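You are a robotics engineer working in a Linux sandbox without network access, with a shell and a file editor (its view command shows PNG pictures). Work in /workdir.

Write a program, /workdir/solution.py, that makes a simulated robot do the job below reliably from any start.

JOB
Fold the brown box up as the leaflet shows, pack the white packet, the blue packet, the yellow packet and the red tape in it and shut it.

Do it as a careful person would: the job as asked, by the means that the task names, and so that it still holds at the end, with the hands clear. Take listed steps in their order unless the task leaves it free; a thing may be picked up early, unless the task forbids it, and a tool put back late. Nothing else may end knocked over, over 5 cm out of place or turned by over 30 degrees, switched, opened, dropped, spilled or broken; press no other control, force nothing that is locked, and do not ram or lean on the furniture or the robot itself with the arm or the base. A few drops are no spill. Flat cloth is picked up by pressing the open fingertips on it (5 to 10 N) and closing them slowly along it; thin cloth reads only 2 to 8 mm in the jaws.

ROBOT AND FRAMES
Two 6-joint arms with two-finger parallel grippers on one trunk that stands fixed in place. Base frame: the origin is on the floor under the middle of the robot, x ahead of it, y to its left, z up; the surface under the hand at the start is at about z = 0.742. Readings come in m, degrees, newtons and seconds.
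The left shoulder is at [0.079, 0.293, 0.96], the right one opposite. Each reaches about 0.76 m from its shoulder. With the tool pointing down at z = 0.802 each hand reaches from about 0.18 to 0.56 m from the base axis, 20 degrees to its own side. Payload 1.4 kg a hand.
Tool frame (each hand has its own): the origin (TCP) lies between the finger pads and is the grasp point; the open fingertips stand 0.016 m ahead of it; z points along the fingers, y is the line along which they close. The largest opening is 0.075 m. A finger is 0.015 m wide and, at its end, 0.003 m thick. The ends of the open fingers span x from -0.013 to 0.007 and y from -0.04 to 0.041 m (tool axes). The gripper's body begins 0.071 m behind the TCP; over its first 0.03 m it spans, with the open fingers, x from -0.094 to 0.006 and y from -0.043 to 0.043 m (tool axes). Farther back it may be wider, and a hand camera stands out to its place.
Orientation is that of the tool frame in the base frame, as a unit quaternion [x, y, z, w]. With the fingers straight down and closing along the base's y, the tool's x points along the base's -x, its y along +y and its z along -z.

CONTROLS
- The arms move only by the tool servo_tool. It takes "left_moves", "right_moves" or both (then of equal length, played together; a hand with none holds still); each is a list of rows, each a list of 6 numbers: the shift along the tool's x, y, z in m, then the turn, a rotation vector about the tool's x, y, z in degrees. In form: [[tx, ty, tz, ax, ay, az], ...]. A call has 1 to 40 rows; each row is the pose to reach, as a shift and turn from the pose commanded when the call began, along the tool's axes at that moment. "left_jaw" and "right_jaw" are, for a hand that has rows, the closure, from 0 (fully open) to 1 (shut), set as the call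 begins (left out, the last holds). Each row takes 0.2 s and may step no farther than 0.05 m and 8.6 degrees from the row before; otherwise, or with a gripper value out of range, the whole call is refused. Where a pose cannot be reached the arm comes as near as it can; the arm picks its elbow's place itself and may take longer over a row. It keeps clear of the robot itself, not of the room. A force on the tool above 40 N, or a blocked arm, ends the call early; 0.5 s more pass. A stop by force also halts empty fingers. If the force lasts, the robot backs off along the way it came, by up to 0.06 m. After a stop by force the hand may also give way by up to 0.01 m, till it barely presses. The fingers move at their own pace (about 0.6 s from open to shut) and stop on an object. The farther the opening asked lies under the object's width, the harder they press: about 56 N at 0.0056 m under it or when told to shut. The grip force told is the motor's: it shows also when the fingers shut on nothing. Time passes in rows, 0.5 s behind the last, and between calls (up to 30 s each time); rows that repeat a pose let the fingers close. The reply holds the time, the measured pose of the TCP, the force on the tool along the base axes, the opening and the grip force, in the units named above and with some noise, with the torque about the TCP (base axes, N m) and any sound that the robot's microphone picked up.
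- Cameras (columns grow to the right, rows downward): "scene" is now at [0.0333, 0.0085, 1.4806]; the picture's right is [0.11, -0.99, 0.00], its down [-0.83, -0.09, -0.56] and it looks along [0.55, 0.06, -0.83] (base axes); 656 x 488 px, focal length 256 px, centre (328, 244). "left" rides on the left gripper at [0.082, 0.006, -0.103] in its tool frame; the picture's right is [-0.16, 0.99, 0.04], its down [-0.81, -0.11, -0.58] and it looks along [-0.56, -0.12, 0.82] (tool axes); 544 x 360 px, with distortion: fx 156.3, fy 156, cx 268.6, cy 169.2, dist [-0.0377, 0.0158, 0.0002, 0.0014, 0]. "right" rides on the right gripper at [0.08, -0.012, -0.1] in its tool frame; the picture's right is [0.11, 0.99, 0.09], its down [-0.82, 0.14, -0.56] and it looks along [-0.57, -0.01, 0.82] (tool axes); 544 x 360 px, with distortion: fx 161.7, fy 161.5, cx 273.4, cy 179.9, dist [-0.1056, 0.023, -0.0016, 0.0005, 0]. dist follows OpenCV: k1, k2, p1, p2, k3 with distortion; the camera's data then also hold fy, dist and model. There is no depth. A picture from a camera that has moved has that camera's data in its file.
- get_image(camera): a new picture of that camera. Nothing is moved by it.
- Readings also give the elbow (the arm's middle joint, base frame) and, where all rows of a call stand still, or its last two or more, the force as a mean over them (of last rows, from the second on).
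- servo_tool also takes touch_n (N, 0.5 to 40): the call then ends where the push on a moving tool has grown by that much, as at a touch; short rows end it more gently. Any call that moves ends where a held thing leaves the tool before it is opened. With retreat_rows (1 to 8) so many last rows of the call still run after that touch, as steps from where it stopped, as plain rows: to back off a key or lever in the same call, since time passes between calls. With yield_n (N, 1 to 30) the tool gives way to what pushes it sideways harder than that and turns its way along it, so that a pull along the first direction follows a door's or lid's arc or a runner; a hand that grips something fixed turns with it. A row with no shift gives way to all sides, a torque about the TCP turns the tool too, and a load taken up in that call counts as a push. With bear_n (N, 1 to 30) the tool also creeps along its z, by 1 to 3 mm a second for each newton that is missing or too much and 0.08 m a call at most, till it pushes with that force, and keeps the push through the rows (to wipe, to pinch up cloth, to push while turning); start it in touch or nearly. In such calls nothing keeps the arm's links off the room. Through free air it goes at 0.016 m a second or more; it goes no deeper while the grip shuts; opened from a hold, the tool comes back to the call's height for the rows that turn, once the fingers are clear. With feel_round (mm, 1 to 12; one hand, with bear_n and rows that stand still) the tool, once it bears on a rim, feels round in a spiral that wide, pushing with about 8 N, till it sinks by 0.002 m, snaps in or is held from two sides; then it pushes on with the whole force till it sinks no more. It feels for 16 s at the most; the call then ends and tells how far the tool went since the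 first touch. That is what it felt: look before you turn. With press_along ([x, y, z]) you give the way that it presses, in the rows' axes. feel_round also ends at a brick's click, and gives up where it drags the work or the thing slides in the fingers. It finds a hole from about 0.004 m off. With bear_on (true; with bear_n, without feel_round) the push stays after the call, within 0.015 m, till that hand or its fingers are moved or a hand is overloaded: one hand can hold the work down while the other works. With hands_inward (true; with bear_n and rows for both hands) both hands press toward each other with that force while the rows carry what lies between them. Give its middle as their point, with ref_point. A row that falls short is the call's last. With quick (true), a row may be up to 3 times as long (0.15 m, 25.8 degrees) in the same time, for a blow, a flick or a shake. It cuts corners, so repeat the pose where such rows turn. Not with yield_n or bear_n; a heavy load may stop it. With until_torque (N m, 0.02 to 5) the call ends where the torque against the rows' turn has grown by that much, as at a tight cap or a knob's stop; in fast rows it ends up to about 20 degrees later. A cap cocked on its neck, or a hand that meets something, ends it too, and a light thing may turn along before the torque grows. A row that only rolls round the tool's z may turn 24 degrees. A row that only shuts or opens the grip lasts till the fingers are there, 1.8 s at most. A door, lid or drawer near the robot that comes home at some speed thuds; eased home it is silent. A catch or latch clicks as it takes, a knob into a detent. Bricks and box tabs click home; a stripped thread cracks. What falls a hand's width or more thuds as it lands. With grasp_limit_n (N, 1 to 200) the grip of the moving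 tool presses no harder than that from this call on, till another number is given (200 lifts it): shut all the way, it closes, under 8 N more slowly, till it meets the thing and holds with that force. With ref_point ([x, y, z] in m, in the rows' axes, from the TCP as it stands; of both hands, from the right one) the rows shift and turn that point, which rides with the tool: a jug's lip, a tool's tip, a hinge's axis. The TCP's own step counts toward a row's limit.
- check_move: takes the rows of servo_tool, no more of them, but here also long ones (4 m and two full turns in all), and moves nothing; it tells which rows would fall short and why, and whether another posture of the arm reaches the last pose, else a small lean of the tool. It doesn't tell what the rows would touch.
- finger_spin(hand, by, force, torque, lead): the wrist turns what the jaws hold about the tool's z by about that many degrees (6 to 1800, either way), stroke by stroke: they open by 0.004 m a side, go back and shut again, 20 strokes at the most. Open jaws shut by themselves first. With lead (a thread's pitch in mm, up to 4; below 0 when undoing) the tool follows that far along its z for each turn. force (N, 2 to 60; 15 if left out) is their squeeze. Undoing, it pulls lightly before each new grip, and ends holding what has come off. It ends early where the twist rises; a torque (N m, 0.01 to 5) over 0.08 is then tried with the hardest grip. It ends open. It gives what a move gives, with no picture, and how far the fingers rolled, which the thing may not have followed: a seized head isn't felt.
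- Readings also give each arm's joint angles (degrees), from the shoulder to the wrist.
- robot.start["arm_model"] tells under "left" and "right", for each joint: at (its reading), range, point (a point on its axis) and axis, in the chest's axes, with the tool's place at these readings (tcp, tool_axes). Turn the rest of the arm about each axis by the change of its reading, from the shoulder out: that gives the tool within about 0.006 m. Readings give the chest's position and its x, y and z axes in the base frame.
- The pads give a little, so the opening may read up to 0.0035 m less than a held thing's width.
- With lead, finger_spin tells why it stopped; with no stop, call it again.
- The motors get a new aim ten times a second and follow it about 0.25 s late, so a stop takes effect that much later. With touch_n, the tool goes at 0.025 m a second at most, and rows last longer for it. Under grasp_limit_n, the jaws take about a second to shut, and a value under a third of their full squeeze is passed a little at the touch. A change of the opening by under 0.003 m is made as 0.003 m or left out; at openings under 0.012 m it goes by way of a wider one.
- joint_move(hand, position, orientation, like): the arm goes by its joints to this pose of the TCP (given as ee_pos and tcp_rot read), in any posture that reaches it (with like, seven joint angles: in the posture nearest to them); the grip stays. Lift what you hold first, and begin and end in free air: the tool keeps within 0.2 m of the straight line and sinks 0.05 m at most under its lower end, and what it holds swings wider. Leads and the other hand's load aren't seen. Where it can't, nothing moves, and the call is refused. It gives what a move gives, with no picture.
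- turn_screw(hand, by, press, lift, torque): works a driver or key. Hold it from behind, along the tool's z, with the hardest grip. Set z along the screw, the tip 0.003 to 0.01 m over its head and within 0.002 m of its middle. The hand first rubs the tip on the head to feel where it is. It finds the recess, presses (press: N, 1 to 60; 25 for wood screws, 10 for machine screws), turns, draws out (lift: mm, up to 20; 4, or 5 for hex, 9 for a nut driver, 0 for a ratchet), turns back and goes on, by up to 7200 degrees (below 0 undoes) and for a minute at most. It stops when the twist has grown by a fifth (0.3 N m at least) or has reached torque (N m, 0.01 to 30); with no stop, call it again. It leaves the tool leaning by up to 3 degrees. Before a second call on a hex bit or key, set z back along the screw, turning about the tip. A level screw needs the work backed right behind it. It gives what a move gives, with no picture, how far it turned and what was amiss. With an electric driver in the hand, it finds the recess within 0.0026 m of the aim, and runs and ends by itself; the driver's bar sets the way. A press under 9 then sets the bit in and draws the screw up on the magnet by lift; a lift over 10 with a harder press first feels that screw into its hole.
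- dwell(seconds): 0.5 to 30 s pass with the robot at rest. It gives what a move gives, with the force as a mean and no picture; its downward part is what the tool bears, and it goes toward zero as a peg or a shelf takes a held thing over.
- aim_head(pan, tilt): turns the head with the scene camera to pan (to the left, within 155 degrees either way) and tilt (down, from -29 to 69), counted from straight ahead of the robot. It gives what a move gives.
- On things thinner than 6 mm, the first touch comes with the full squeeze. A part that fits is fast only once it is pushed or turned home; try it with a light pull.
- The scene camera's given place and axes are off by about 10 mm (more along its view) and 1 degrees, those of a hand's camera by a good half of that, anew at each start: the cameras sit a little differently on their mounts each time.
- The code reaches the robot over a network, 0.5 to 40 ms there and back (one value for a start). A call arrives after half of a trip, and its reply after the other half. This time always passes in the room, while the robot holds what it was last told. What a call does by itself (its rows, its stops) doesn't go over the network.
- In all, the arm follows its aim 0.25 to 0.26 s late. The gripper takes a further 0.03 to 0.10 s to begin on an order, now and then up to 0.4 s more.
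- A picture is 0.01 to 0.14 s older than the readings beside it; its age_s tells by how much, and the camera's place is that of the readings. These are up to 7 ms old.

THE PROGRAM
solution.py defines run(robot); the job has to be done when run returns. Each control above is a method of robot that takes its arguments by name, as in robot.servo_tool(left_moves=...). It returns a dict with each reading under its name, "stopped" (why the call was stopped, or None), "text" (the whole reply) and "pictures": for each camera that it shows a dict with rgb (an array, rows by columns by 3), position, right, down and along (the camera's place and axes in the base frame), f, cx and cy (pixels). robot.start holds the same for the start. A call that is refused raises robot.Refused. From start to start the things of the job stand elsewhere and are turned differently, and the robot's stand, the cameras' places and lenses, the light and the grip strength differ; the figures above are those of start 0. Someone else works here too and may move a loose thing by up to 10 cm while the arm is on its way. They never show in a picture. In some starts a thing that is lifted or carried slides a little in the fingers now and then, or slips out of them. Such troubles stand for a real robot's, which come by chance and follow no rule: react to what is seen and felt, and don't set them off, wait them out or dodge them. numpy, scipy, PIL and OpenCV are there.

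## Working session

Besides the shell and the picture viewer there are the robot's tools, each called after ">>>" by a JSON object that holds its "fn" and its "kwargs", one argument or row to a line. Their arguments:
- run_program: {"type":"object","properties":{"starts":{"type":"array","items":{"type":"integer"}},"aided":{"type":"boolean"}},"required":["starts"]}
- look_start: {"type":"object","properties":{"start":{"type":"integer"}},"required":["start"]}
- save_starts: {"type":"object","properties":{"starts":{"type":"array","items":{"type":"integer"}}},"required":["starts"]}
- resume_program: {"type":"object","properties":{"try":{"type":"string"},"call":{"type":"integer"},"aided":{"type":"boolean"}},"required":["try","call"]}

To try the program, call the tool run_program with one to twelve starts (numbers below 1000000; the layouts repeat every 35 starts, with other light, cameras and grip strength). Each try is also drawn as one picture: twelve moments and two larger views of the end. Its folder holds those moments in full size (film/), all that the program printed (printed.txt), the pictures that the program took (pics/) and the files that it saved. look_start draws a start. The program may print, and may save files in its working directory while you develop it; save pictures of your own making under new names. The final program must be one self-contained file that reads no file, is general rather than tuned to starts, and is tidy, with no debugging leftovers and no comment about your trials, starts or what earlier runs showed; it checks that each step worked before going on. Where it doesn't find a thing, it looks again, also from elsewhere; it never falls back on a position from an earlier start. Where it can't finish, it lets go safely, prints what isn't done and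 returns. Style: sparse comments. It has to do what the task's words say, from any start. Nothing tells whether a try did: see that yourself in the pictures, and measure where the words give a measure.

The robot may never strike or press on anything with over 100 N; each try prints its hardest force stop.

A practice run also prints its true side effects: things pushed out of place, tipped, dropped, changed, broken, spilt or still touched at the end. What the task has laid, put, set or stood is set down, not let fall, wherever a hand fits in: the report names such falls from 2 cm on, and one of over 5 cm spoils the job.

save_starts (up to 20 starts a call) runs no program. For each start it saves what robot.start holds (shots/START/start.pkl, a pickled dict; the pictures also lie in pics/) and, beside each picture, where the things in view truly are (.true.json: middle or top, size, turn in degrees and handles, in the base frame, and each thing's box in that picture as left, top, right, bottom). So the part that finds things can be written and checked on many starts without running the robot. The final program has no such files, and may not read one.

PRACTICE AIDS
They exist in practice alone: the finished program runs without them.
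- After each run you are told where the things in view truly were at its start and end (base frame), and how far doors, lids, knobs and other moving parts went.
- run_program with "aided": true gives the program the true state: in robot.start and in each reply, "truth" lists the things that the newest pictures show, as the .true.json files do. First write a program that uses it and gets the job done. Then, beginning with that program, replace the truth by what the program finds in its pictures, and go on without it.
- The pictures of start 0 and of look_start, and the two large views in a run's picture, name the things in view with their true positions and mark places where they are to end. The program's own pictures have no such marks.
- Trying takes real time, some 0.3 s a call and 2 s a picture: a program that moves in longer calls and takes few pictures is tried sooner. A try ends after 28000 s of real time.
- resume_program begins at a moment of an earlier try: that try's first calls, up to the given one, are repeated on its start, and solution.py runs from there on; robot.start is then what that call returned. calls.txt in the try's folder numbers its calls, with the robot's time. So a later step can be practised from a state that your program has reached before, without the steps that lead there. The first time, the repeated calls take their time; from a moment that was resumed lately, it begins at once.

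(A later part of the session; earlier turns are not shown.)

```bash
cd /workdir/dev; cat fold.py
```

```text
from watch import *

# ---------------------------------------------------------------- folding

SIDES = ("left side", "right side")
FRONT = family("front wall") | {"left front ear", "right front ear"}
COVER = ("back wall", "lid", "flap")
CREASED = {"front wall": 10, "wall top": 51, "inner wall": 8}
NUDGED = {"left front ear": 125, "right front ear": 125}
# The inner fingertip's way (mm out from the front crease and up), the hand's tilt, the inner wall's bend, and newtons in and down.
ROLL = ((-27, 66, -44, 60, 3, 1), (-30, 61, -35, 70, 2, 3), (-32, 56, -24, 82, 2, 5), (-32.5, 50, -17, 94, 1, 7), (-32.5, 42, -10, 110, 1, 7),
        (-32.5, 33, 0, 125, 1, 6), (-32.5, 23, 0, 136, 0, 5), (-32.5, 13, 0, 145, 0, 4))
SPRING = 0.6  # the share of its bend that a crease keeps


class Folder(Watcher):
    """Each move is a generator: it plans up to its yield, raising NoWay if it can't, and acts after it."""

    def stroke(self, name, held):
        """Bends a panel on, to the held angle at most: one fingertip pins the card behind the crease, the other takes the panel along."""
        _, length, angle = self.box.crease(name)
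        pin = (-min(length + 7, 67 - length * cosd(angle)), CARD / 2)
        held = min(held, 50 - 2.5 * pin[0], 115 if name in SIDES else 180)
        depth = CARD / 2 - np.dot([sind(held), -cosd(held)], pin)
        low, share, press = (-3.5 - min(self.whim, 0.5) * 1.5, 0.08, 31) if angle < 9 else (0, 0, 25)
        touched, nudged = (STANDING, NUDGED) if name in STANDING else ({name, PANELS[name].parent}, {})

        def end(way):
            if held < 90 + way.tilt:
                return way.tilt, length * cosd(held - way.tilt) - pin[0] * cosd(way.tilt)
            width = max(depth / sind(180 - held + way.tilt), -pin[0] - 24)
            return np.degrees(np.arcsin(depth / width)) + held - 180, width

        def path(way):
            start = way.at(pin, low, 75, press, share)
            bends = ((length * cosd(angle) - pin[0] - 2, angle + 1.2 * way.tilt), (end(way)[1], held))[:1 + (angle > 20)]
            return [start.backed(0.025 + length * sind(angle) * MM), start, way.at(pin, 0, 75).backed(0.075)] + \
                [way.at(pin, way.tilt, width, press).but(box=self.box.bent({name: self.box.angles[name] + bend - angle, **nudged}))
                 for width, bend in bends]

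        places = (0, -15, 15, -30, 30) if "wing" in name else (0, -22, 22, -36, 36, -50, 50)
        ways = self.straddles(name, places, (0, -12, 12, -22, 22, -30, 30), (30, 26, 22, 18)[:4 if low else 3])
        for way in ways if low else ():
            # The outer pad has to meet the card's edge, not the table's, and does so badly if the hand leans away from its camera.
            way.cost += 1.5 * (abs(self.on_table(apply(way.hinge, np.r_[way.along, length, 0] * MM)) - 0.004) < 0.012)
            way.cost += (abs(way.lean) > 15) / 2 + 1.5 * (way.lean * cosd(way.flip) > 0)
        way = first(self.ranked([way for way in ways if way.cost < 1.5 or not self.demand], path, {"floor", *touched}), "the " + name)
        yield way

        def tilt_to(tilts, closer, **options):
            width = arm.opening / MM
            self.go(arm, *(way.at(pin, tilt, max(width - closer / 2, narrowest), press, -0.01, 0.003 * tilt) for tilt in tilts),
                    jaws={arm: max(width - closer, narrowest) * MM}, **options); self.say('tilt', way)
            return narrowest + 1.5 < arm.opening / MM < width - 1.5

        arm, (last, narrowest) = way.arm, end(way)
        self.park(self.other(arm))
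        self.land(arm, *way.path[:2]); self.say('press', way)
        width = length * cosd(angle) - pin[0]
        jaws = {arm: (width - 11) * MM}
        self.go(arm, way.at(pin, low, width, press, share, drag=-low), jaws=jaws, grasp_limit_n=16 if low else 11, wait=6); self.say('squeeze', way)
        if low:  # A flat panel is lifted by friction alone, and its edge creeps off the pad unless that is done quickly.
            self.go(arm, *(way.at(pin, tilt, min(width, arm.opening / MM), min(press, 39 - tilt / 2), drag=-low * (tilt < 20)) for tilt in [low] * 5 + [*np.linspace(3.5, way.tilt, 6)]),
                    jaws=jaws, grasp_limit_n=22); self.say('break', way)
            press = 24
        else:
            tilt_to(np.linspace(3, way.tilt, 8), 14, grasp_limit_n=11)
        for _ in range(6 * (angle > 20)):
            if not tilt_to([way.tilt] * 2, 11, grasp_limit_n=11 if arm.opening > -pin[0] * MM else 15):
                break
        width = arm.opening / MM
        tilt = last if width < narrowest + 3 else way.tilt
        self.go(arm, way.at(pin, tilt, width, press, 0.3 * (tilt < way.tilt), 0.1), jaws=None, wait=32); self.say('held', way)
        for share, force in ((0.15, 12), (0.5, 6), (0.75, 0)):
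            self.go(arm, way.at(np.add(pin, (0, 3 * (not force))), tilt * (1 - share), width + share * (75 - width), force), grasp_limit_n=200)
        self.go(arm, way.path[2])
        self.watch({name: self.box.angles[name] + min(20, SPRING * held - angle)})

    def lay_over(self, name, held):
        """Pinches a raised side's edge and presses it over."""
        def pinch(way, bend, opening=0, load=1):
            tilt = np.clip(bend - 90, 0, way.tilt)
            tip = np.array([[cosd(bend), cosd(tilt)], [sind(bend), sind(tilt)]]) @ [length - 10 - 4 * abs(sind(way.lean)), -opening / 2]
            press = load * np.interp(bend, (70, 90, 130, 150), (0, 9, 17, 22))
            return way.at(tip, tilt, opening, press).but(box=self.box.bent({name: bend}))

        def path(way):
            start, end = pinch(way, angle, 32, 0), pinch(way, 95, 26, 0)
            return [start.backed(0.04), start, pinch(way, angle, 0, 0), pinch(way, 120), pinch(way, held), end, end.backed(0.04)]

        _, length, angle = self.box.crease(name)
        ways = self.straddles(name, (0, -25, 25, -50, 50), (0, -12, 12, -22, 22, -30, 30), (28, 22, 16))
        way = first(self.ranked(ways, path, family(name)), "the " + name)
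        yield way

        arm = way.arm
        self.park(self.other(arm))
        self.travel(arm, way.path[0])
        self.go(arm, way.path[1])
        self.settle(arm, arm.goal)
        self.go(arm, Stance(arm.goal), grasp_limit_n=38, wait=6); self.say('pinch', way)
        for bends in np.split(np.linspace(angle, held, 21), 3):
            radius = np.hypot(*apply(invert(way.hinge), arm.pose[:3, 3])[1:]) / MM
            if arm.opening < 0.0015 or radius > length + 2:
                raise Setback(f"the {name} slips from the fingers")
            self.go(arm, *(pinch(way, bend) for bend in bends), grasp_limit_n=38 if bends[0] < 80 else 25); self.say('over', way)
        self.dwell(7); self.say('held', way)
        self.go(arm, *(pinch(way, 95 + (held - 95) * load, 0, load) for load in np.linspace(0.9, 0, 10)), jaws=None); self.say('back', way)
        self.go(arm, way.path[-2], grasp_limit_n=200, wait=3)
        self.go(arm, way.path[-1])
        self.watch({name: SPRING * held})

    def fold_ear(self, name, held):
        """Pushes an ear round its crease while the other hand holds the box down."""
        hinge, _, angle = self.box.crease(name)
        point = (-3 * np.sign(hinge[2, 0]), 46)

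        def push(way, bend, force=0.0):
            return way.against(self.box.bent({name: bend}), name, point, force)

        def path(way):
            stances = [push(way, bend) for bend in np.linspace(angle - 15, held, 6)]
            return [stances[0].shifted(0.045 * UP).but(box=None), *stances, push(way, 0.45 * held).shifted(0.045 * UP)]

        ways = self.pokes(hinge[:3, 3])
        for way in ways:
            way.cost += max(0, 1 + 2 * way.axes[:, 0] @ hinge[:3, 1]) + ((way.arm is self.left) != ("front" in name))
        spots = list(product((0, -35, 35), (255, 200, 125) if "front" in name else (-122, -175, -60)))
        way, pin = first(self.pinned(self.ranked(ways, path, {name}), spots, 12), "the " + name)
        yield way, pin

        arm = way.arm
        self.park(arm)
        self.land(pin.arm, pin.path[0], pin.path[-1])
        self.travel(arm, way.path[0])
        self.go(arm, way.path[1]); self.say('start', arm)
        self.go(arm, *[push(way, bend, bend / 120) for bend in np.linspace(angle - 15, held, 24)[1:]])
        self.dwell(7); self.say('held', arm)
        self.go(arm, *[push(way, bend) for bend in np.linspace(held, 0.45 * held, 10)[1:]], way.path[-1])
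        self.leave(pin.arm, pin.path[0])
        self.park(pin.arm)
        self.watch({name: SPRING * held})

    def behind(self, way, wall, mark, opening, force=0.0):
        """The outer pad against the front wall or the panels on it, its tip level with a mark that far (mm) from the floor."""
        bends = np.cumsum([wall, self.box.angles["wall top"], self.box.angles["inner wall"]])
        ends = np.cumsum([0] + [PANELS[name].length for name in STANDING])
        chain = np.vstack([[0, 0], np.cumsum(np.diff(ends)[:, None] * np.c_[cosd(bends), sind(bends)], 0)])
        profile = np.vstack([[np.interp(mark, ends, line) for line in chain.T], chain[ends > mark]])
        across, back = turn(way.tilt * UP)[:2, :2].T
        tip = across * (np.max(profile @ across) + CARD / 2) + back * (profile[0] @ back)
        tip += back * max(0, 3 - tip[1]) / back[1]
        push = way.hinge[:3, :3] @ turn(135 * EX) @ unit(np.r_[0, profile[np.argmax(profile @ across)]]) * force
        return way.at(tip - across * opening, way.tilt, opening).but(push=push, box=self.box.bent({"front wall": wall}))

    def raise_front(self):
        """Lifts the inner wall's edge, so that the front wall's crease gives, while the other hand holds the floor down."""
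        def path(way):
            start = self.behind(way, wall, 92, 30).shifted(0.008 * way.hinge[:3, 1])
            end = self.behind(way, 42, 92, 50).shifted(0.012 * way.hinge[:3, 1])
            return [start.backed(0.04), start, *(self.behind(way, bend, 92, 50, 4) for bend in np.linspace(wall, 76, 8)), end, end.backed(0.04)]

        wall = self.box.angles["front wall"]
        ways = self.straddles("front wall", (0, -25, 25, -50), (0, -12, 12, -24), (-36, -42))
        way, pin = first(self.pinned(self.ranked(ways, path, STANDING), list(product((0, 35), (10, -20, 35))), 18), "the inner wall")
        yield way, pin

        arm = way.arm
        self.park(pin.arm)
        self.travel(arm, way.path[0])
        self.land(pin.arm, pin.path[0], pin.path[-1])
        self.go(arm, way.path[1])
        self.settle(arm, arm.goal); self.say('under', way)
        self.go(arm, way.path[2].but(push=-3 * way.hinge[:3, 1]), speed=0.02, wait=1); self.say('under', way)
        self.go(arm, *way.path[2:-2], speed=0.04)
        self.dwell(7); self.say('held', way)
        self.go(arm, *way.path[-2:])
        self.leave(pin.arm, pin.path[0])
        self.park(pin.arm)
        self.watch({"front wall": 42})

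    def crease_top(self):
        """Clamps the wall's top flat with the inner wall and tilts both, so that the first of its two creases gives first."""
        def clamp(way, bend, load=0.0):
            wall, bend = np.interp(bend, (-50, 0, 42), (86, 36, 2)), max(bend, 0)
            box = self.box.bent({"front wall": wall, "wall top": 0.85 * bend, "inner wall": 0.15 * bend, **NUDGED})
            tip = turn(wall * UP)[:2, :2] @ [np.interp(bend, (40, 100), (46, 49)), CARD / 2]
            press = np.interp(bend, (50, 80), (25, 20)) * load
            return way.at(tip, wall + bend - 90, np.interp(bend, (0, 40, 100), (3, 6, 3)), press, 0.2, 0.4 * load).but(box=box)

        def loose(way, box, angle, height):
            crease = apply(invert(way.hinge) @ box.frames["wall top"], PANELS["wall top"].hinge[:3, 3])[1:] / MM
            return way.at(crease + turn(angle * UP)[:2, :2] @ [height, 18], angle - 90, 30).but(box=box)

        def path(way):
            start, end = loose(way, self.box, slope, -5), loose(way, self.box.bent(CREASED), 72, 8)
            return [start.backed(0.08), start, *(clamp(way, bend, bend > 0) for bend in (36 - slope, 0, 42, 80, 88 + way.tilt)), end, end.backed(0.07)]

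        slope = self.box.angles["front wall"] + self.box.crease("inner wall")[2] / 2
        ways = self.straddles("front wall", (0, -12, 12, -26, 26, -42, 42), (0, -10, 10, -20, 20, -28, 28), (5,))
        way = first(self.ranked(ways, path, STANDING), "the inner wall")
        yield way

        arm = way.arm
        self.park(self.other(arm))
        self.travel(arm, way.path[0])
        self.go(arm, way.path[1])
        self.settle(arm, arm.goal); self.say('around', way)
        self.go(arm, way.path[2], jaws={arm: 0}, grasp_limit_n=200, wait=3); self.say('clamp', way)
        self.go(arm, *(clamp(way, bend, np.clip(bend / 14, 0, 1)) for bend in np.linspace(36 - slope, 42, 16)), jaws=None, wait=6); self.say('flat', way)
        if (arm.pose - arm.goal)[2, 3] > 0.01:
            raise Setback("the front wall doesn't go down")
        self.go(arm, *(clamp(way, bend, 1) for bend in np.linspace(34, 88 + way.tilt, 18)), jaws=None); self.say('bend', way)
        self.dwell(8); self.say('held', way)
        self.go(arm, *(clamp(way, 70 + (18 + way.tilt) * load, load) for load in np.linspace(0.85, 0.2, 6)), jaws=None); self.say('back', way)
        self.go(arm, clamp(way, 75).but(opening=0.02), wait=3)
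        self.go(arm, *way.path[-2:])
        self.watch(CREASED)

    def roll_front(self):
        """One finger stands the front wall up and backs it, the other turns the inner wall down."""
        def path(way):
            start = self.behind(way, wall, 40, 75).shifted(0.008 * way.hinge[:3, 1])
            stances = [self.behind(way, bend, 40, 75) for bend in np.linspace(wall, 86, 7)]
            stances += [self.behind(way, 86, 40, opening) for opening in (69, 63, 57, 51, 45)]
            for *tip, tilt, bend, drag, press in ROLL:
                box = self.box.bent({"front wall": 90, "wall top": min(0.8 * bend, 90), "inner wall": max(0.2 * bend, bend - 90)})
                stances.append(way.at(tip, tilt, 38, press, drag=drag).but(box=box))
            return [start.shifted(0.06 * way.hinge[:3, 1] + 0.06 * UP), start, *stances, stances[-1].backed(0.07)]

        wall = self.box.angles["front wall"]
        ways = self.straddles("front wall", (0, -25, 25, -45), (0, -12, 12, -24), (-46,), [self.left])
        way, pin = first(self.pinned(self.ranked(ways, path, FRONT | {"floor"}), list(product((0, 35), (0, 20))), 22), "the front wall")
        yield way, pin

        arm, self.clicks = way.arm, 0
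        self.park(pin.arm)
        self.travel(arm, way.path[0])
        self.land(pin.arm, pin.path[0], pin.path[-1])
        self.go(arm, way.path[1], grasp_limit_n=200)
        for stance in way.path[2:14]:
            self.insist(arm, stance, 11, "the front wall"); self.say('lift', way)
        for stance in way.path[14:-1]:
            self.go(arm, stance, speed=0.03, wait=2); self.say('roll', way)
            if (arm.pose - arm.goal)[2, 3] > 0.02:
                raise Setback("the inner wall jams")
        self.insist(arm, stance, 13, "the inner wall"); self.say('more', way)
        self.box = self.box.bent(STANDING)
        self.squeeze_front(way)
        self.leave(pin.arm, pin.path[0])
        self.park(arm)
        self.watch(STANDING)

    def squeeze_front(self, way):
        """Presses the walls' feet together, then rubs the inner wall down so that its tabs enter their slots."""
        def around(height, opening=0, press=0):
            return way.at((-8.5, height), 0, 10, press, 0.5).but(opening=opening * MM)

        arm = way.arm
        self.go(arm, around(12), grasp_limit_n=200, wait=5); self.say('squeezed', way)
        for limit in (12, 9, 7, 5):
            self.go(arm, around(8, 0, 8), grasp_limit_n=limit, wait=5); self.say('eased', way)
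        self.go(arm, around(6), jaws=None)
        self.go(arm, around(6, 30), grasp_limit_n=200, wait=3); self.say('open', way)
        self.lift_off(arm, around(6, 30).backed(0.07))

    def mend_front(self):
        """Squeezes the standing front walls once more."""
        def path(way):
            return [way.at((-20, 12), 0, 32).backed(distance) for distance in (0.07, 0)]

        way = first(self.ranked(self.straddles("front wall", (0, -25, 25), (0, -12, 12, -24, 24)), path, FRONT | {"floor"}), "the front wall")
        yield way

        self.park(self.other(way.arm))
        self.travel(way.arm, way.path[0])
        self.go(way.arm, way.path[1])
        self.squeeze_front(way)
        self.watch(STANDING)

    def lock_front(self, along):
        """Presses the tabs home, with the fingertips' edge across the wall's top."""
        def path(way):
            stance = Stance(frame(apply(self.box.pose, np.array([along, -92, 55]) * MM), way.axes), 0, -28 * UP)
            return [stance.shifted(0.035 * UP), stance]

        ways = [way for arm in self.arms for way in self.squared(arm, (-5, -15, -25), spins=(90, -90))]
        way = first(self.ranked(ways, path, FRONT), "the front wall's top")
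        yield way

        self.park(self.other(way.arm))
        self.land(way.arm, *way.path); self.say('ridge', way.arm)
        self.go(way.arm, way.path[1].but(push=-31 * UP), wait=20); self.say('ridge', way.arm)
        self.leave(way.arm, way.path[0])
        self.watch(STANDING)

    def raise_back(self):
        """Draws the back wall up by the taut lid, so that its crease gives first, and then pushes both over."""
        def bent(total):
            lid = max(total - 90, min(total / 4, 10))
            return self.box.bent({"back wall": total - lid, "lid": lid, "flap": np.interp(total, (30, 80), (70, 50))})

        def pull(way):
            def grip(bend, force=0.0):
                box = self.box.bent({"back wall": bend, "lid": 0, "flap": self.box.angles["flap"] + 4})
                return way.around(box, "flap", 18).but(push=box.frames["lid"][:3, :3] @ [0, force, force / 4])

            start, end = way.around(self.box, "flap", 18, 24), grip(way.tilt)
            return [start.backed(0.04), start, way.around(self.box, "flap", 18),
                    *(grip(bend, 4) for bend in np.linspace(self.box.angles["back wall"], way.tilt, 7)[1:]),
                    end, end.but(opening=0.03), end.but(opening=0.03).backed(0.04)]

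        def push(way, total):
            reach = np.interp(total, (10, 25, 50, 80), (170, 165, 160, 70))
            return way.against(bent(total), "lid", (way.along, reach), palm=True).but(box=bent(total + 6))

        def shove(way):
            start = push(way, 12).shifted(0.02 * self.box.pose[:3, 1])
            return [start.backed(0.05), start] + [push(way, total) for total in (12, 25, 50, 80, 100, 120)] + [push(way, 50).backed(0.05)]

        pulls = self.straddles("flap", (0, 30, -30), (0, -15, 15, -30, 30), (60, 50, 42), [self.right])
        puller = first(self.ranked(pulls, pull, family("lid")), "the flap")
        shoves = [way for along in (0, 40) for way in self.squared(self.right, (-40, -34), along=along)]
        pusher = first(self.ranked(shoves, shove, family("back wall")), "the lid")
        pin = first(self.pins(puller, list(product((0, 35), (-45, -25, -60))), 16, puller.path[3:-3:2] + pusher.path[-3:-1]), "the box's floor")
        yield puller, pusher, pin

        arm = self.right
        self.park(pin.arm)
        self.travel(arm, puller.path[0])
        self.land(pin.arm, pin.path[0], pin.path[-1])
        self.go(arm, puller.path[1])
        self.go(arm, puller.path[2], wait=3); self.say('pinch', arm)
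        self.go(arm, *puller.path[3:-3], speed=0.05)
        self.dwell(7); self.say('drawn', arm)
        for stance in puller.path[-3:]:
            self.go(arm, stance, wait=1)
        self.box = bent(25)
        self.travel(arm, pusher.path[0])
        self.go(arm, *pusher.path[1:3], speed=0.04); self.say('under', arm)
        self.go(arm, *[push(pusher, total) for total in range(15, 121, 5)])
        self.dwell(7); self.say('held', arm)
        self.go(arm, *[push(pusher, total) for total in range(115, 45, -5)], pusher.path[-1])
        self.box = self.box.bent({"back wall": 42, "lid": 13})
        self.leave(pin.arm, pin.path[0])
        self.park(arm)
        self.watch({"back wall": 42, "lid": 13, "flap": 55})

    def shut(self):
        """One hand pushes the lid over; the other is first a stop before the box, then tucks the flap in."""
        def bent(total, flap=55):
            wall = np.interp(total, (0, 64, 125), (0, 45, 90))
            return self.box.bent({"back wall": wall, "lid": total - wall, "flap": flap})

        def push(way, total, force=0.0):
            reach = np.interp(total, (50, 80, 150), (160, 66, 60)) if total < 150 else 52 / sind(total - 90)
            stance = way.against(bent(total), "lid", (way.along, reach), force, True, 0.075 if total < 153 else 0.066)
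            return stance if total < 140 else stance.but(push=-force * UP)

        def tuck(way, total, flap):
            box, upward = bent(total, flap), way.axes[:, 1] * np.sign(way.axes[2, 1])
            return Stance(frame(apply(box.frames["flap"], [way.along * MM, 0.361, -0.0015]) + upward * 0.0375, way.axes), 0.075, box=box)

        def pushes(way):
            return [push(way, start).backed(0.05), *(push(way, total, 2) for total in (start, 80, 110, 140, 167)),
                    push(way, 180, 12), push(way, 180).backed(0.05)]

        def stops(way):
            stance = way.at(apply(self.box.pose, [way.along * MM, -0.102, -0.002]), 8).but(box=bent(140))
            aside = stance.backed(0.07).shifted(0.04 * (UP - self.box.pose[:3, 1]))
            return [stance.backed(0.07), stance, aside.but(opening=0.075, box=bent(160, 45))]

        def tucks(way):
            return [tuck(way, 152, 50).backed(0.045), tuck(way, 154, 55), tuck(way, 159, 92), tuck(way, 167.5, 101)]

        now = self.box.angles["back wall"] + self.box.angles["lid"]
        start = 40 if now < 92 else 80
        touched = set(SIZES) | family("back wall")
        lid, stop, flap = first(((lid, stop, flap) for along in (0, 25)
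                                 for lid in self.ranked(self.squared(self.right, (-36,), (0, 8, -8), along=along), pushes, touched)
                                 for flap in islice(self.ranked(self.squared(self.left, (25, 32, 40), (0, 10, -10), along=along), tucks, touched | FRONT, lid.path[4:6]), 1)
                                 for stop in self.ranked(self.squared(self.left, (35, 42, 28), along=along), stops, touched | FRONT | {"floor"}, lid.path[4:5])),
                                "the lid")
        yield lid, stop, flap

        def both(upper, lower, angle, press=0.0):
            force = np.clip(self.left.push + 0.8 * self.left.lack(), -np.r_[5, 5, 2, 0, 0, 0], np.r_[5, 5, 1, 0, 0, 0])
            upper, lower = push(lid, upper, press), tuck(flap, lower, angle)
            paths = {self.right: [(upper.pose, upper.push - force * [1, 1, 0, 0, 0, 0])], self.left: [(lower.pose, force)]}
            stopped = self.move(paths, speed=0.03, wait=1)["stopped"]; self.say('both', self.left)
            return not stopped and gap(self.left.pose, lower.pose)[0] < 0.011

        def tuck_in(rest):
            """The fingertip bends the flap past the front wall and, by its friction, draws it down behind it."""
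            self.travel(self.left, tuck(flap, 152, rest - 6).backed(0.045))
            self.go(self.left, tuck(flap, 152, rest - 6), tuck(flap, 154, rest))
            press = np.interp(rest, (60, 80), (1, 4))
            steps = [(154, 159, angle) for angle in (*np.arange(rest + 3, 90, 6), 92)] + [(156, 161, 97), (158, 162, 101), (159, 163, 104), (159, 163, 106)]
            done = all(both(*step) for step in steps + [(total - 3, total, 107, press) for total in (165, 166.5, 167.5)] + [(169, 168, 107, 5)])
            away = Stance(self.left.pose, 0.075).shifted(0.006 * UP - 0.01 * self.box.pose[:3, 1])
            self.go(self.left, away, away.backed(0.05), speed=0.04); self.say('away', self.left)
            return done

        self.park(self.right)
        if now < 132:
            self.land(self.left, *stop.path[:2])
        else:
            self.travel(self.left, stop.path[2])
        self.travel(self.right, lid.path[0])
        self.go(self.right, *[push(lid, total, np.interp(total, (78, 135), (0, 2))) for total in np.linspace(start, 140, 20)], speed=0.06); self.say('round', self.right)
        if now < 132:
            self.leave(self.left, stop.path[0])
            self.go(self.left, stop.path[2])
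        self.watch({"lid": max(45, now - 89), "flap": self.box.angles["flap"]}, True, {"back wall": 89})
        self.go(self.right, *[push(lid, total, 3) for total in (140, 146, 152)], speed=0.04)
        self.go(self.right, push(lid, 156, 3), speed=0.04, wait=2); self.say('lid', self.right)
        self.watch({"lid": 68, "flap": self.box.angles["flap"]}, True, {"back wall": 90})
        if self.box.angles["lid"] > 58 and tuck_in(self.box.angles["flap"]):
            self.go(self.right, *[push(lid, total, 5) for total in (174, 177, 180)], push(lid, 180, 12), speed=0.03, wait=10); self.say('press', self.right)
            self.go(self.right, push(lid, 180), push(lid, 180).shifted(0.004 * (UP + self.box.pose[:3, 1])), lid.path[-1], speed=0.02)
            self.box = bent(180, 87)
        else:
            self.park(self.left)
            self.go(self.right, *[push(lid, total) for total in range(155, 75, -10)], push(lid, 80).backed(0.05))
            self.box = self.box.bent({"back wall": 54, "lid": 44, "flap": 60})
        self.watch({name: self.box.angles[name] for name in COVER}, still=True)
        self.park(self.right)
        self.watch({name: self.box.angles[name] for name in COVER})

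    def press_lid(self):
        """Presses the lid down on the walls."""
        def path(way):
            stance = way.at(way.place, 14)
            return [stance.shifted(0.06 * UP), stance]

        way = first(self.ranked(self.pokes(apply(self.box.pose, [0, -0.06, 0.053])), path, {*PANELS, *SIZES}), "the lid")
        yield way

        self.park(self.other(way.arm))
        self.land(way.arm, *way.path); self.say('pressed', way.arm)
        self.dwell(4)
        self.leave(way.arm, way.path[0])
        self.watch({name: self.box.angles[name] for name in COVER})
```

```bash
cd /workdir; ls runs/112_start530 runs/112_start576 | head -40; cat dev/dbg.py | head -90; cat dev/brief.py; cat dev/r4.py
```

```text
runs/112_start530:
calls.txt
film
film.png
log.txt
pics
printed.txt
rec
solution.py
st

runs/112_start576:
calls.txt
film
film.png
log.txt
pics
printed.txt
rec
solution.py
st
from job import *
import pickle, os, re, time
np.set_printoptions(precision=1, suppress=True, linewidth=220)
SHORT={'right side':'Rs','left side':'Ls','right front ear':'RFe','left front ear':'LFe','right back ear':'RBe','left back ear':'LBe','front wall':'fw','wall top':'top','inner wall':'in','back wall':'bw','lid':'lid','right wing':'Rw','left wing':'Lw','flap':'flap'}
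def pname(t): return t['name'][10:].replace('lid ','')
class Spy:
    fine=False
    def __init__(self, robot, calls=0):
        self.r, self.calls, self.start, self.Refused, self.truth = robot, calls, robot.start, robot.Refused, robot.start.get('truth')
        self.known={t['name']:t for t in self.truth or []}; self.age={}
    def __getattr__(self, name):
        def call(**k):
            self.calls += 1
            reply = getattr(self.r, name)(**k)
            if k.get('camera')=='scene' and os.getcwd().split('start')[-1] in open('/workdir/dev/blind.txt').read().split(): reply['pictures']['scene']['rgb']=np.clip(np.asarray(reply['pictures']['scene']['rgb'])*5.,0,255)
            self.truth = reply.get('truth'); self.reply={k:v for k,v in reply.items() if k!='pictures'}; self.time=reply.get('time_s',0)
            self.known.update({t['name']:t for t in self.truth or []}); self.age.update({t['name']:self.calls for t in self.truth or []})
            extra = [l[:150] for l in reply['text'].split('\n') if not re.match(r'(left|right)(_| joints)|time_s|chest|head|taken|stops so far|stopped in', l)]
            if extra or reply['stopped']: log('  #', self.calls, name, (reply['stopped'] or '')[:120], extra)
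            return reply
        return call
    def moved(self,*a): pass
    def state(self):
        out = []
        for t in self.truth or []:
            if t['name'] == 'brown box': out.insert(0, "box%.0f,%.0f/%.0f"%(*np.array(t['centre'][:2])*1000,t['yaw'])+('/T%.0f'%t['tilt'] if t['tilt']>1 else ''))
            elif pname(t) in SHORT and 'now' in t: out.append(f"{SHORT[pname(t)]}={t['now']:.{int(Spy.fine and pname(t) in STANDING)}f}")
            elif t['name'] in SIZES: out.append(t['name'][0].upper()+"=%.0f,%.0f,%.0f/%.0f"%(*np.array(t['centre'])*1000,t['yaw'])+('/T%.0f'%t['tilt'] if t.get('tilt',0)>2 else ''))
        return ' '.join(out[:1] + sorted(o for o in out[1:]))
def state_of(rig):
    d={k: v for k, v in rig.__dict__.items() if k not in ('arms','left','right','robot','views')}
    d['lenses']={k:pack_view(v,0) for k,v in rig.lenses.items()}; d.pop('fault',0); d['box']=(rig.box.pose,rig.box.angles); d['things']={n:(t.pose,t.size) for n,t in rig.things.items()}
    return rig.robot.calls,d,[dict(a.__dict__) for a in rig.arms],rig.robot.known
def save(rig, name=None):
    if rig.box is None: return
    os.makedirs('st',exist_ok=True); pickle.dump(state_of(rig), open(f'st/{name or rig.robot.calls}.pkl', 'wb'))
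def load(cls, robot, path):
    f='/workdir/runs/' + path.replace('/','/st/') + '.pkl'
    if os.path.exists(f): calls, d, arms, known = pickle.load(open(f, 'rb'))
    else: r=pickle.load(open(f.replace('/st/','/rec/'),'rb')); calls, d, arms, known = r['state']; d['box']=r.get('fit',d['box'])
    rig = cls.__new__(cls); rig.head_sees=True; rig.__dict__.update(d); rig.arms = []
    if robot: rig.robot = Spy(robot, calls); rig.robot.known={**known,**rig.robot.known}
    for a in arms:
        arm = Arm.__new__(Arm); arm.__dict__.update(a); rig.arms.append(arm)
    rig.left, rig.right = rig.arms
    rig.lenses={k:unpack_view(v) for k,v in d.get('lenses',{}).items()}; rig.box=Carton(*rig.box); rig.things={n:Thing(n,*v) for n,v in rig.things.items()}
    return rig
LAST=set()
def tell(rig, what, *arms):
    global LAST
    B = invert(rig.box.pose); f=lambda v:','.join(f'{x:.0f}' for x in v)
    now=[w for w in rig.robot.state().replace('=-0','=0').split()]
    new=[w for w in now if w not in LAST and not (w.endswith('=0') and not any(l.startswith(w[:-1]) for l in LAST))]
    LAST={l for l in LAST if '=' in l and not any(l.split('=')[0]==w.split('=')[0] for w in now)}|set(now)
    log(f'  {rig.robot.calls} {what}:', *[f"{a.name[0]} {f(apply(B, a.pose[:3,3])*1000)} e{f(B[:3,:3]@(a.pose-a.goal)[:3,3]*1000)} F{f(B[:3,:3]@a.force)}"+(f" o{a.opening*1000:.1f}" if a.opening>.0005 else '') for a in arms], '|', *new)
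def true_box(rig):
    angles=dict(rig.box.angles); pose=rig.box.pose
    for t in rig.robot.known.values():
        if pname(t) in angles and 'now' in t: angles[pname(t)]=t['now']
        if t['name']=='brown box': pose=rig.off@frame([*t['centre'][:2],pose[2,3]],turn(UP*t['yaw']))
    return Carton(pose,angles)
def true_thing(rig,name,like=None):
    t=rig.robot.known[name]; P=rig.off@frame([*t['centre'][:2],rig.table[2,3]],turn(UP*t['yaw']))
    if like is not None:
        P=min((P@frame(axes=turn(UP*a)) for a in (range(360) if 'tape' in name else (0,180))),key=lambda p:gap(p,like)[1]); P[2,3]=like[2,3]
    return Thing(name,P)
def describe(w):
    return w.arm.name[0]+str(tuple(round(float(x)) for x in (*getattr(w,'dbg',()),*(getattr(w,k) for k in ('along','flip','lean','tilt') if hasattr(w,k))))).replace(' ','')+'%.1f'%w.ease
class Dev(Job):
    quiet=(); snaps=()
    def snap(self,*cams):
        os.makedirs('my',exist_ok=True)
        for c in cams or ('scene','left','right'):
            im=np.asarray(self.robot.get_image(camera=c)['pictures'][c]['rgb'])[...,::-1]; cv2.imwrite(f'my/{self.robot.calls%1000:03d}_{c}.png',im)
    def say(self,w,way):
        if w in self.snaps: self.snap(*self.snaps[w].split())
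        if w in self.quiet: return
        if isinstance(way,Arm): return tell(self,w,way)
        a=way.arm; f=apply(invert(true_box(self).pose@invert(self.box.pose)@way.hinge if self.robot.truth else way.hinge)@a.pose,[[0,a.opening/2,0],[0,-a.opening/2,0]])[:,1:]*1000
        tell(self,w+" "+','.join('%.0f'%x for x in f[np.argsort(f[:,0])].ravel()),a)
    def planned(self,move,args,ways):
        WHYS.clear()
        if self.robot.calls: save(self)
        log(f'{self.robot.calls} {move.__name__}',*[a if isinstance(a,(str,int,float)) else getattr(a,'__name__','') for a in args],*map(describe,ways if isinstance(ways,tuple) else [ways]),*([six(args[0][-1])[[0,1,5]]] if move.__name__=='drag' else []))
    def ended(self,e):
        import traceback
        log('END',self.robot.calls,repr(e),WHYS,[(f.name,f.lineno) for f in traceback.extract_tb(e.__traceback__)][-5:]); self.fault=e
    def watched(self,fit,evidence,expected,names,fixed,unsure):
        r=self.robot; b=fit.box; out=f'  {r.calls} see{len(evidence)} {fit.agreed:.2f}'
        shift=six(invert(expected.pose)@b.pose)[[0,1,5]]
import sys,glob,re
# one line per run of moves
for d in sorted(glob.glob(f'/workdir/runs/{sys.argv[1]}*')):
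    out=[];last=None;prev=l=''
    for k in open(d+'/log.txt'):
        prev=' see' in l and ' see' in k and k.split()[1]>l.split()[1]; l=k.rstrip()
        m=re.match(r'(\d+) ([a-z_]+) ?([a-z ]*)',l)
        if m:
            key=m.group(2)+' '+m.group(3).strip()
            if key!=last: out.append(f'| {m.group(1)} '+(m.group(2) if m.group(2) not in('stroke','fold_ear') else '')+(' '+m.group(3)[:1] if m.group(2) in('carry','slide') else ''))
            last=key
        elif re.match(r' +\d+ see',l):
            w=l.split(); t=','.join(x for x in w[3:] if not re.match(r'[LR][FB]e=-?\d{1,1}(/|$)',x) or '!' in x) or '.'
            if float(w[2])<.62: t+=f'[{w[2]}]'
            if prev: out[-1]='+'*(out[-1].count('+')+1)+t
            else: out.append(t)
        elif 'click' in l or 'thud' in l: out.append(re.search('heard: ([a-z, ]*)',l).group(1).upper())
        elif 'SETBACK' in l or 'lacks' in l or 'ERR' in l: out.append('<'+l.strip()[:60]+'>')
        elif l.startswith(('END','DONE')): out.append(l[:230])
    t=' '.join(out)
    if len(sys.argv)>2 and sys.argv[2] in t: t=t[t.index(sys.argv[2])-5:]
    print(d.split('/')[-1],t)
from dbg import *
import sys,glob
def rec(path):
    d=pickle.load(open(path if path[0]=='/' else '/workdir/runs/'+path.replace('/','/rec/')+'.pkl','rb'))
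    calls,st,arms,known=d['state']; rig=SimpleNamespace(box=Carton(*st['box']),off=st['off'],robot=SimpleNamespace(known=known))
    d['before']=rig.box; d['true']=true_box(rig); d['views']=[unpack_view(v) for v in d['views']]; d['st']=st; d['known']=known; d['calls']=calls
    return d
if __name__=='__main__':
    rows=[]
    for a in sys.argv[1:]:
        d=rec(a); row=[]
        for v in d['views'][:2]:
            im=v.rgb.astype(np.uint8)
            if not v.arm:
                c=v.project(apply(d['true'].pose,[0,.08,0])).astype(int); im=cv2.resize(im[c[1]-66:c[1]+54,c[0]-110:c[0]+110],None,fx=3,fy=3,interpolation=cv2.INTER_CUBIC)
            row.append(im)
        rows.append(np.hstack(row))
    cv2.imwrite('/workdir/view/a.png',np.vstack(rows)[...,::-1])
```

```bash
cd /workdir; grep -n "raise_back\|PLAN shut\| shut" runs/112_start530/log.txt | cut -c1-250 | head -20; grep -n "raise_back\| shut" runs/112_start576/log.txt | cut -c1-250 | head -20
```

```text
159:654 raise_back r(0,180,30,60)1.0 r(-40,0,180,40)0.5 l(15,-90,-35)0.3
211:770 shut r(-36,8,180,0)0.8 l(35,0,180,0)1.0 l(25,0,180,0)1.0
232:804 shut r(-36,0,180,0)1.0 l(35,0,180,0)1.0 l(25,0,180,0)1.0
240:819 shut r(-36,0,180,0)1.0 l(35,0,180,0)1.0 l(25,0,180,0)1.0
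248:842 shut r(-36,0,180,0)1.0 l(28,0,180,0)1.0 l(25,0,180,0)1.0
262:876 shut r(-36,0,180,0)1.0 l(35,0,180,0)1.0 l(25,0,180,0)1.0
270:899 shut r(-36,0,180,0)1.0 l(35,0,180,0)1.0 l(25,0,180,0)1.0
279:922 shut r(-36,0,180,0)1.0 l(28,0,180,0)1.0 l(25,0,180,0)1.0
295:956 shut r(-36,0,180,0)1.0 l(35,0,180,0)1.0 l(25,0,180,0)1.0
303:END 975 Failed("the lid doesn't stay shut") {} [('work', 2387), ('close', 2380)]
201:684 raise_back r(-30,180,15,42)0.4 r(-40,0,180,0)0.5 l(30,0,-20)0.4
212:718 raise_back r(-30,180,30,50)0.3 r(-40,0,180,40)0.4 l(30,0,-20)0.5
276:866 shut r(-36,8,180,0)0.1 l(35,0,180,0)1.0 l(25,0,180,0)1.0
288:888 shut r(-36,0,180,0)1.0 l(35,0,180,0)1.0 l(25,0,180,0)1.0
312:922 shut r(-36,0,180,0)1.0 l(42,0,180,0)0.4 l(25,0,180,0)1.0
347:973 shut r(-36,8,180,0)0.6 l(35,0,180,0)1.0 l(25,0,180,0)1.0
362:996 shut r(-36,0,180,0)1.0 l(35,0,180,0)1.0 l(25,0,180,0)1.0
373:1018 shut r(-36,0,180,0)1.0 l(35,15,180,0)1.0 l(25,0,180,0)1.0
382:1039 shut r(-36,0,180,0)1.0 l(28,15,180,0)1.0 l(25,0,180,0)1.0
404:1076 shut r(-36,0,180,25)0.6 l(28,30,180,25)0.5 l(25,0,180,25)1.0
422:END 1102 Failed("the lid doesn't stay shut") {} [('work', 2387), ('close', 2380)]
```

```bash
cd /workdir; sed -n 159,172p runs/112_start530/log.txt | cut -c1-260; echo ...; sed -n 205,262p runs/112_start530/log.txt | cut -c1-260
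```

```text
654 raise_back r(0,180,30,60)1.0 r(-40,0,180,40)0.5 l(15,-90,-35)0.3
  663 pinch: r -2,342,19 e-2,0,0 F1,0,1 o2.0 | box428,-15/-179 flap=58
  665 drawn: r -0,203,220 e-0,1,-1 F1,-1,-2 o2.0 | box427,-17/-179 flap=60 lid=11
  670 under: r 39,317,23 e-1,-0,0 F-2,1,0 | flap=58 lid=-2
  672 held: r 40,71,111 e0,7,-2 F0,1,0 | lid=23
  678 see2 0.74 bw=40/40 lid=9/9 flap=55?9
  681 see3 0.77 bw=40/40 lid=9/9 flap=54/56
  census 5 set()
686 carry red tape slots l()0.8 l(0,0,0)1.0
  688 see1 0.77
  690 down: l -15,-271,2 e1,-0,-0 F1,-0,-0 o74.5 |
  691 grip: l -13,-271,-0 e2,-0,-3 F-0,-1,0 o52.6 | R=443,253,753/-165
  692 leg: l -14,-271,73 e1,-0,1 F-2,1,-2 o52.6 | R=444,253,825/-165
  693 leg: l -37,-37,72 e1,-1,-3 F5,-4,0 o52.6 | R=461,18,820/43 bw=40
...
  761 leg: l -26,46,39 e4,-1,-5 F1,-1,-2 o54.6 | Y=456,-60,788/1
  762 set: l -28,47,7 e2,0,0 F-1,-0,0 o54.6 | Y=457,-61,757/1
  767 see2 0.71 LBe=91/91
  767 spot w True fit 0.59 shown 4.4 col 0.49 [ 2.   0.5 -5.6]
  770 spot y True fit 0.61 shown 0.8 col 0.78 [ 8.1 -2.1 -0.5]
  770 spot r True fit 0.87 shown 0.9 col 1.43 [-7.4  2.9  0. ]
770 shut r(-36,8,180,0)0.8 l(35,0,180,0)1.0 l(25,0,180,0)1.0
  778 round: r 1,84,69 e1,2,-1 F1,1,2 o75.0 | box427,-13/-180 B=389,-53,757/-89 R=461,22,756/43 W=388,15,757/-89 Y=457,-58,756/1 bw=90 lid=44
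  781 see1 0.58 POSE!-5,4/0 lid=46/44 flap=48
  781 spot r True fit 0.68 shown 0.9 col 0.93 [-1.7  7.1 -0.3]
  781 spot y True fit 0.56 shown 0.8 col 0.72 [ 4.9 -3.8  1.9]
  783 lid: r 5,75,53 e5,3,-4 F2,0,2 o66.1 | flap=56 lid=64
  784 see1 0.75 lid=64/64 flap=110/56!?8
  784 spot b True fit 0.80 shown 0.7 col 1.27 [-8.5  2.2 -1.9]
  787 both: l -0,-50,103 e-1,1,-0 F-1,-1,-1 o75.0 | box428,-20/-179 B=389,-59,757/-89 LBe=90 R=461,16,756/43 RBe=90 W=388,9,757/-89 Y=458,-64,756/1 bw=88 flap=58 lid=79
  788 both: l 0,-50,99 e0,-0,2 F-1,-2,1 o75.0 | bw=87 lid=80
  789 both: l 0,-50,92 e0,-2,-0 F-0,-2,1 o75.0 | flap=59 lid=82
  790 both: l 0,-50,88 e-0,-3,-1 F-1,-3,1 o75.0 | LBe=89 RBe=89 flap=61 lid=84
  791 both: l 0,-50,87 e-0,-4,-2 F1,-5,0 o75.0 | flap=63
  792 both: l 1,-48,83 e0,-2,0 F-3,-2,1 o75.0 | box427,-22/-179 B=389,-61,757/-89 R=461,14,756/43 W=388,7,757/-89 Y=458,-67,756/1 flap=61 lid=85
  793 both: l 1,-49,80 e0,-3,2 F-0,-4,4 o75.0 | box427,-23/-179 B=389,-62,757/-89 flap=57 lid=86
  794 both: l 1,-50,77 e0,-3,1 F-2,-5,4 o75.0 | flap=50 lid=87
  795 both: l 1,-50,76 e0,-3,2 F1,-7,3 o75.0 | lid=88
  796 away: l 2,-82,125 e1,-1,-3 F-0,1,-0 o75.0 | box426,-16/-179 B=388,-56,757/-89 LBe=90 Lw=97 R=460,20,756/43 RBe=90 Rw=95 W=387,12,757/-88 Y=457,-61,756/1 bw=89 flap=49 lid=86
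  800 see2 0.77 bw=87/84 lid=62/65 flap=46/45?10
  804 see2 0.62 bw=88 lid=61/65 flap=47/47
  804 spot y False fit 0.45 shown 0.7 col 0.42 [ 1.2 -1.3  2.3]
804 shut r(-36,0,180,0)1.0 l(35,0,180,0)1.0 l(25,0,180,0)1.0
  807 round: r -1,81,82 e-1,-0,13 F-0,2,8 o75.0 | box429,11/-179 B=390,-30,757/-89 LBe=92 R=463,46,756/43 RBe=92 W=389,39,757/-89 Y=459,-35,756/1 bw=64 lid=60
  808 see1 0.64 moved-5,-25/1 lid=38/60! flap=47/47
  810 lid: r -2,74,64 e-2,2,8 F1,2,6 o66.1 | box431,53/-179 B=393,11,757/-88 LBe=96 R=465,88,756/44 RBe=96 W=391,80,757/-88 Y=462,6,756/2
  811 see1 0.65 moved-5,-42/0 POSE!-6,2/0 lid=41/60! flap=41
  814 see1 0.61 moved5,-61/2 POSE!3,-13/2 bw=44/53! lid=56/54 flap=53/47
  817 see1 0.69 moved-4,15/-2 bw=57 lid=49 flap=54/47
  819 see2 0.76 moved-5,14/-2 fw=91/90 bw=51 lid=56/54 flap=43/47 LBe=93
819 shut r(-36,0,180,0)1.0 l(35,0,180,0)1.0 l(25,0,180,0)1.0
  828 round: r -3,98,86 e-3,17,17 F4,8,8 o75.0 | box435,101/-177 B=398,58,757/-87 LBe=100 R=468,137,756/45 RBe=100 W=395,127,757/-87 Y=467,55,756/3 bw=66 lid=59
  831 see1 0.61 moved1,-13/1 lid=3/58!?5 flap=47?32 RBe=96/105! LBe=93/104!
  833 lid: r -6,71,78 e-6,-1,22 F1,3,9 o66.4 | box437,144/-177 B=400,99,757/-87 LBe=108 R=469,179,756/45 RBe=109 W=396,168,757/-87 Y=469,97,756/3 bw=68 lid=58
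  834 see1 0.67 moved-5,-29/0 lid=38/58! flap=48 RBe=114/109?9 LBe=93/108!
  837 see1 0.71 moved3,-15/2 POSE!-1,23/3 bw=73/53! lid=40/54! flap=39/47 RBe=114/92!
  840 see1 0.68 moved-2,-10/-3 POSE!-3,13/0 bw=57 lid=54 flap=38/47!
  842 see2 0.75 moved-2,-23/-3 bw=56 lid=51 flap=50/47 RBe=98
842 shut r(-36,0,180,0)1.0 l(28,0,180,0)1.0 l(25,0,180,0)1.0
  850 round: r -4,99,86 e-4,18,17 F1,7,6 o74.8 | box437,183/-176 B=401,138,757/-85 LBe=100 R=469,218,756/47 RBe=100 W=395,206,757/-85 Y=470,136,756/5 bw=65 lid=59
  853 see1 0.62 moved-6,-14/1 lid=32/59! flap=65 LBe=93/105!
  853 spot r True fit 0.89 shown 1.5 col 1.45 [-3.5  7.9 -0.2]
  855 lid: r -6,70,80 e-7,-2,24 F1,4,7 o66.1 | box443,225/-175 B=407,179,757/-85 LBe=108 R=474,261,756/47 RBe=110 W=401,248,757/-85 Y=476,178,756/5 bw=67 lid=58
  856 see1 0.63 moved-7,-30/1 lid=33/58! flap=63 RBe=98/110! LBe=93/108!
  859 see1 0.73 moved-5,-17/-0 POSE!-5,17/-1 bw=66/53! lid=46/54! flap=41/47
  862 see1 0.73 moved1,-13/1 POSE!-4,3/-0 bw=56 lid=52 flap=46/47
  864 see2 0.69 moved0,-10/1 POSE!-5,6/0 fw=81/90 bw=59 lid=50/54 flap=46/47
  no way no hand gets at the lid {'reach': 33, 'things': 1, 'arm': 1, 'edge': 15}
  course [ 427.1  -19.6 -178.7] []
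864 drag  l(40,180,15,90)0.4 [ 427.1  -19.6 -178.7]
  873 see2 0.59 moved-2,-12/2 Lw=108
  876 see3 0.78 moved-1,-11/2
876 shut r(-36,0,180,0)1.0 l(35,0,180,0)1.0 l(25,0,180,0)1.0
```

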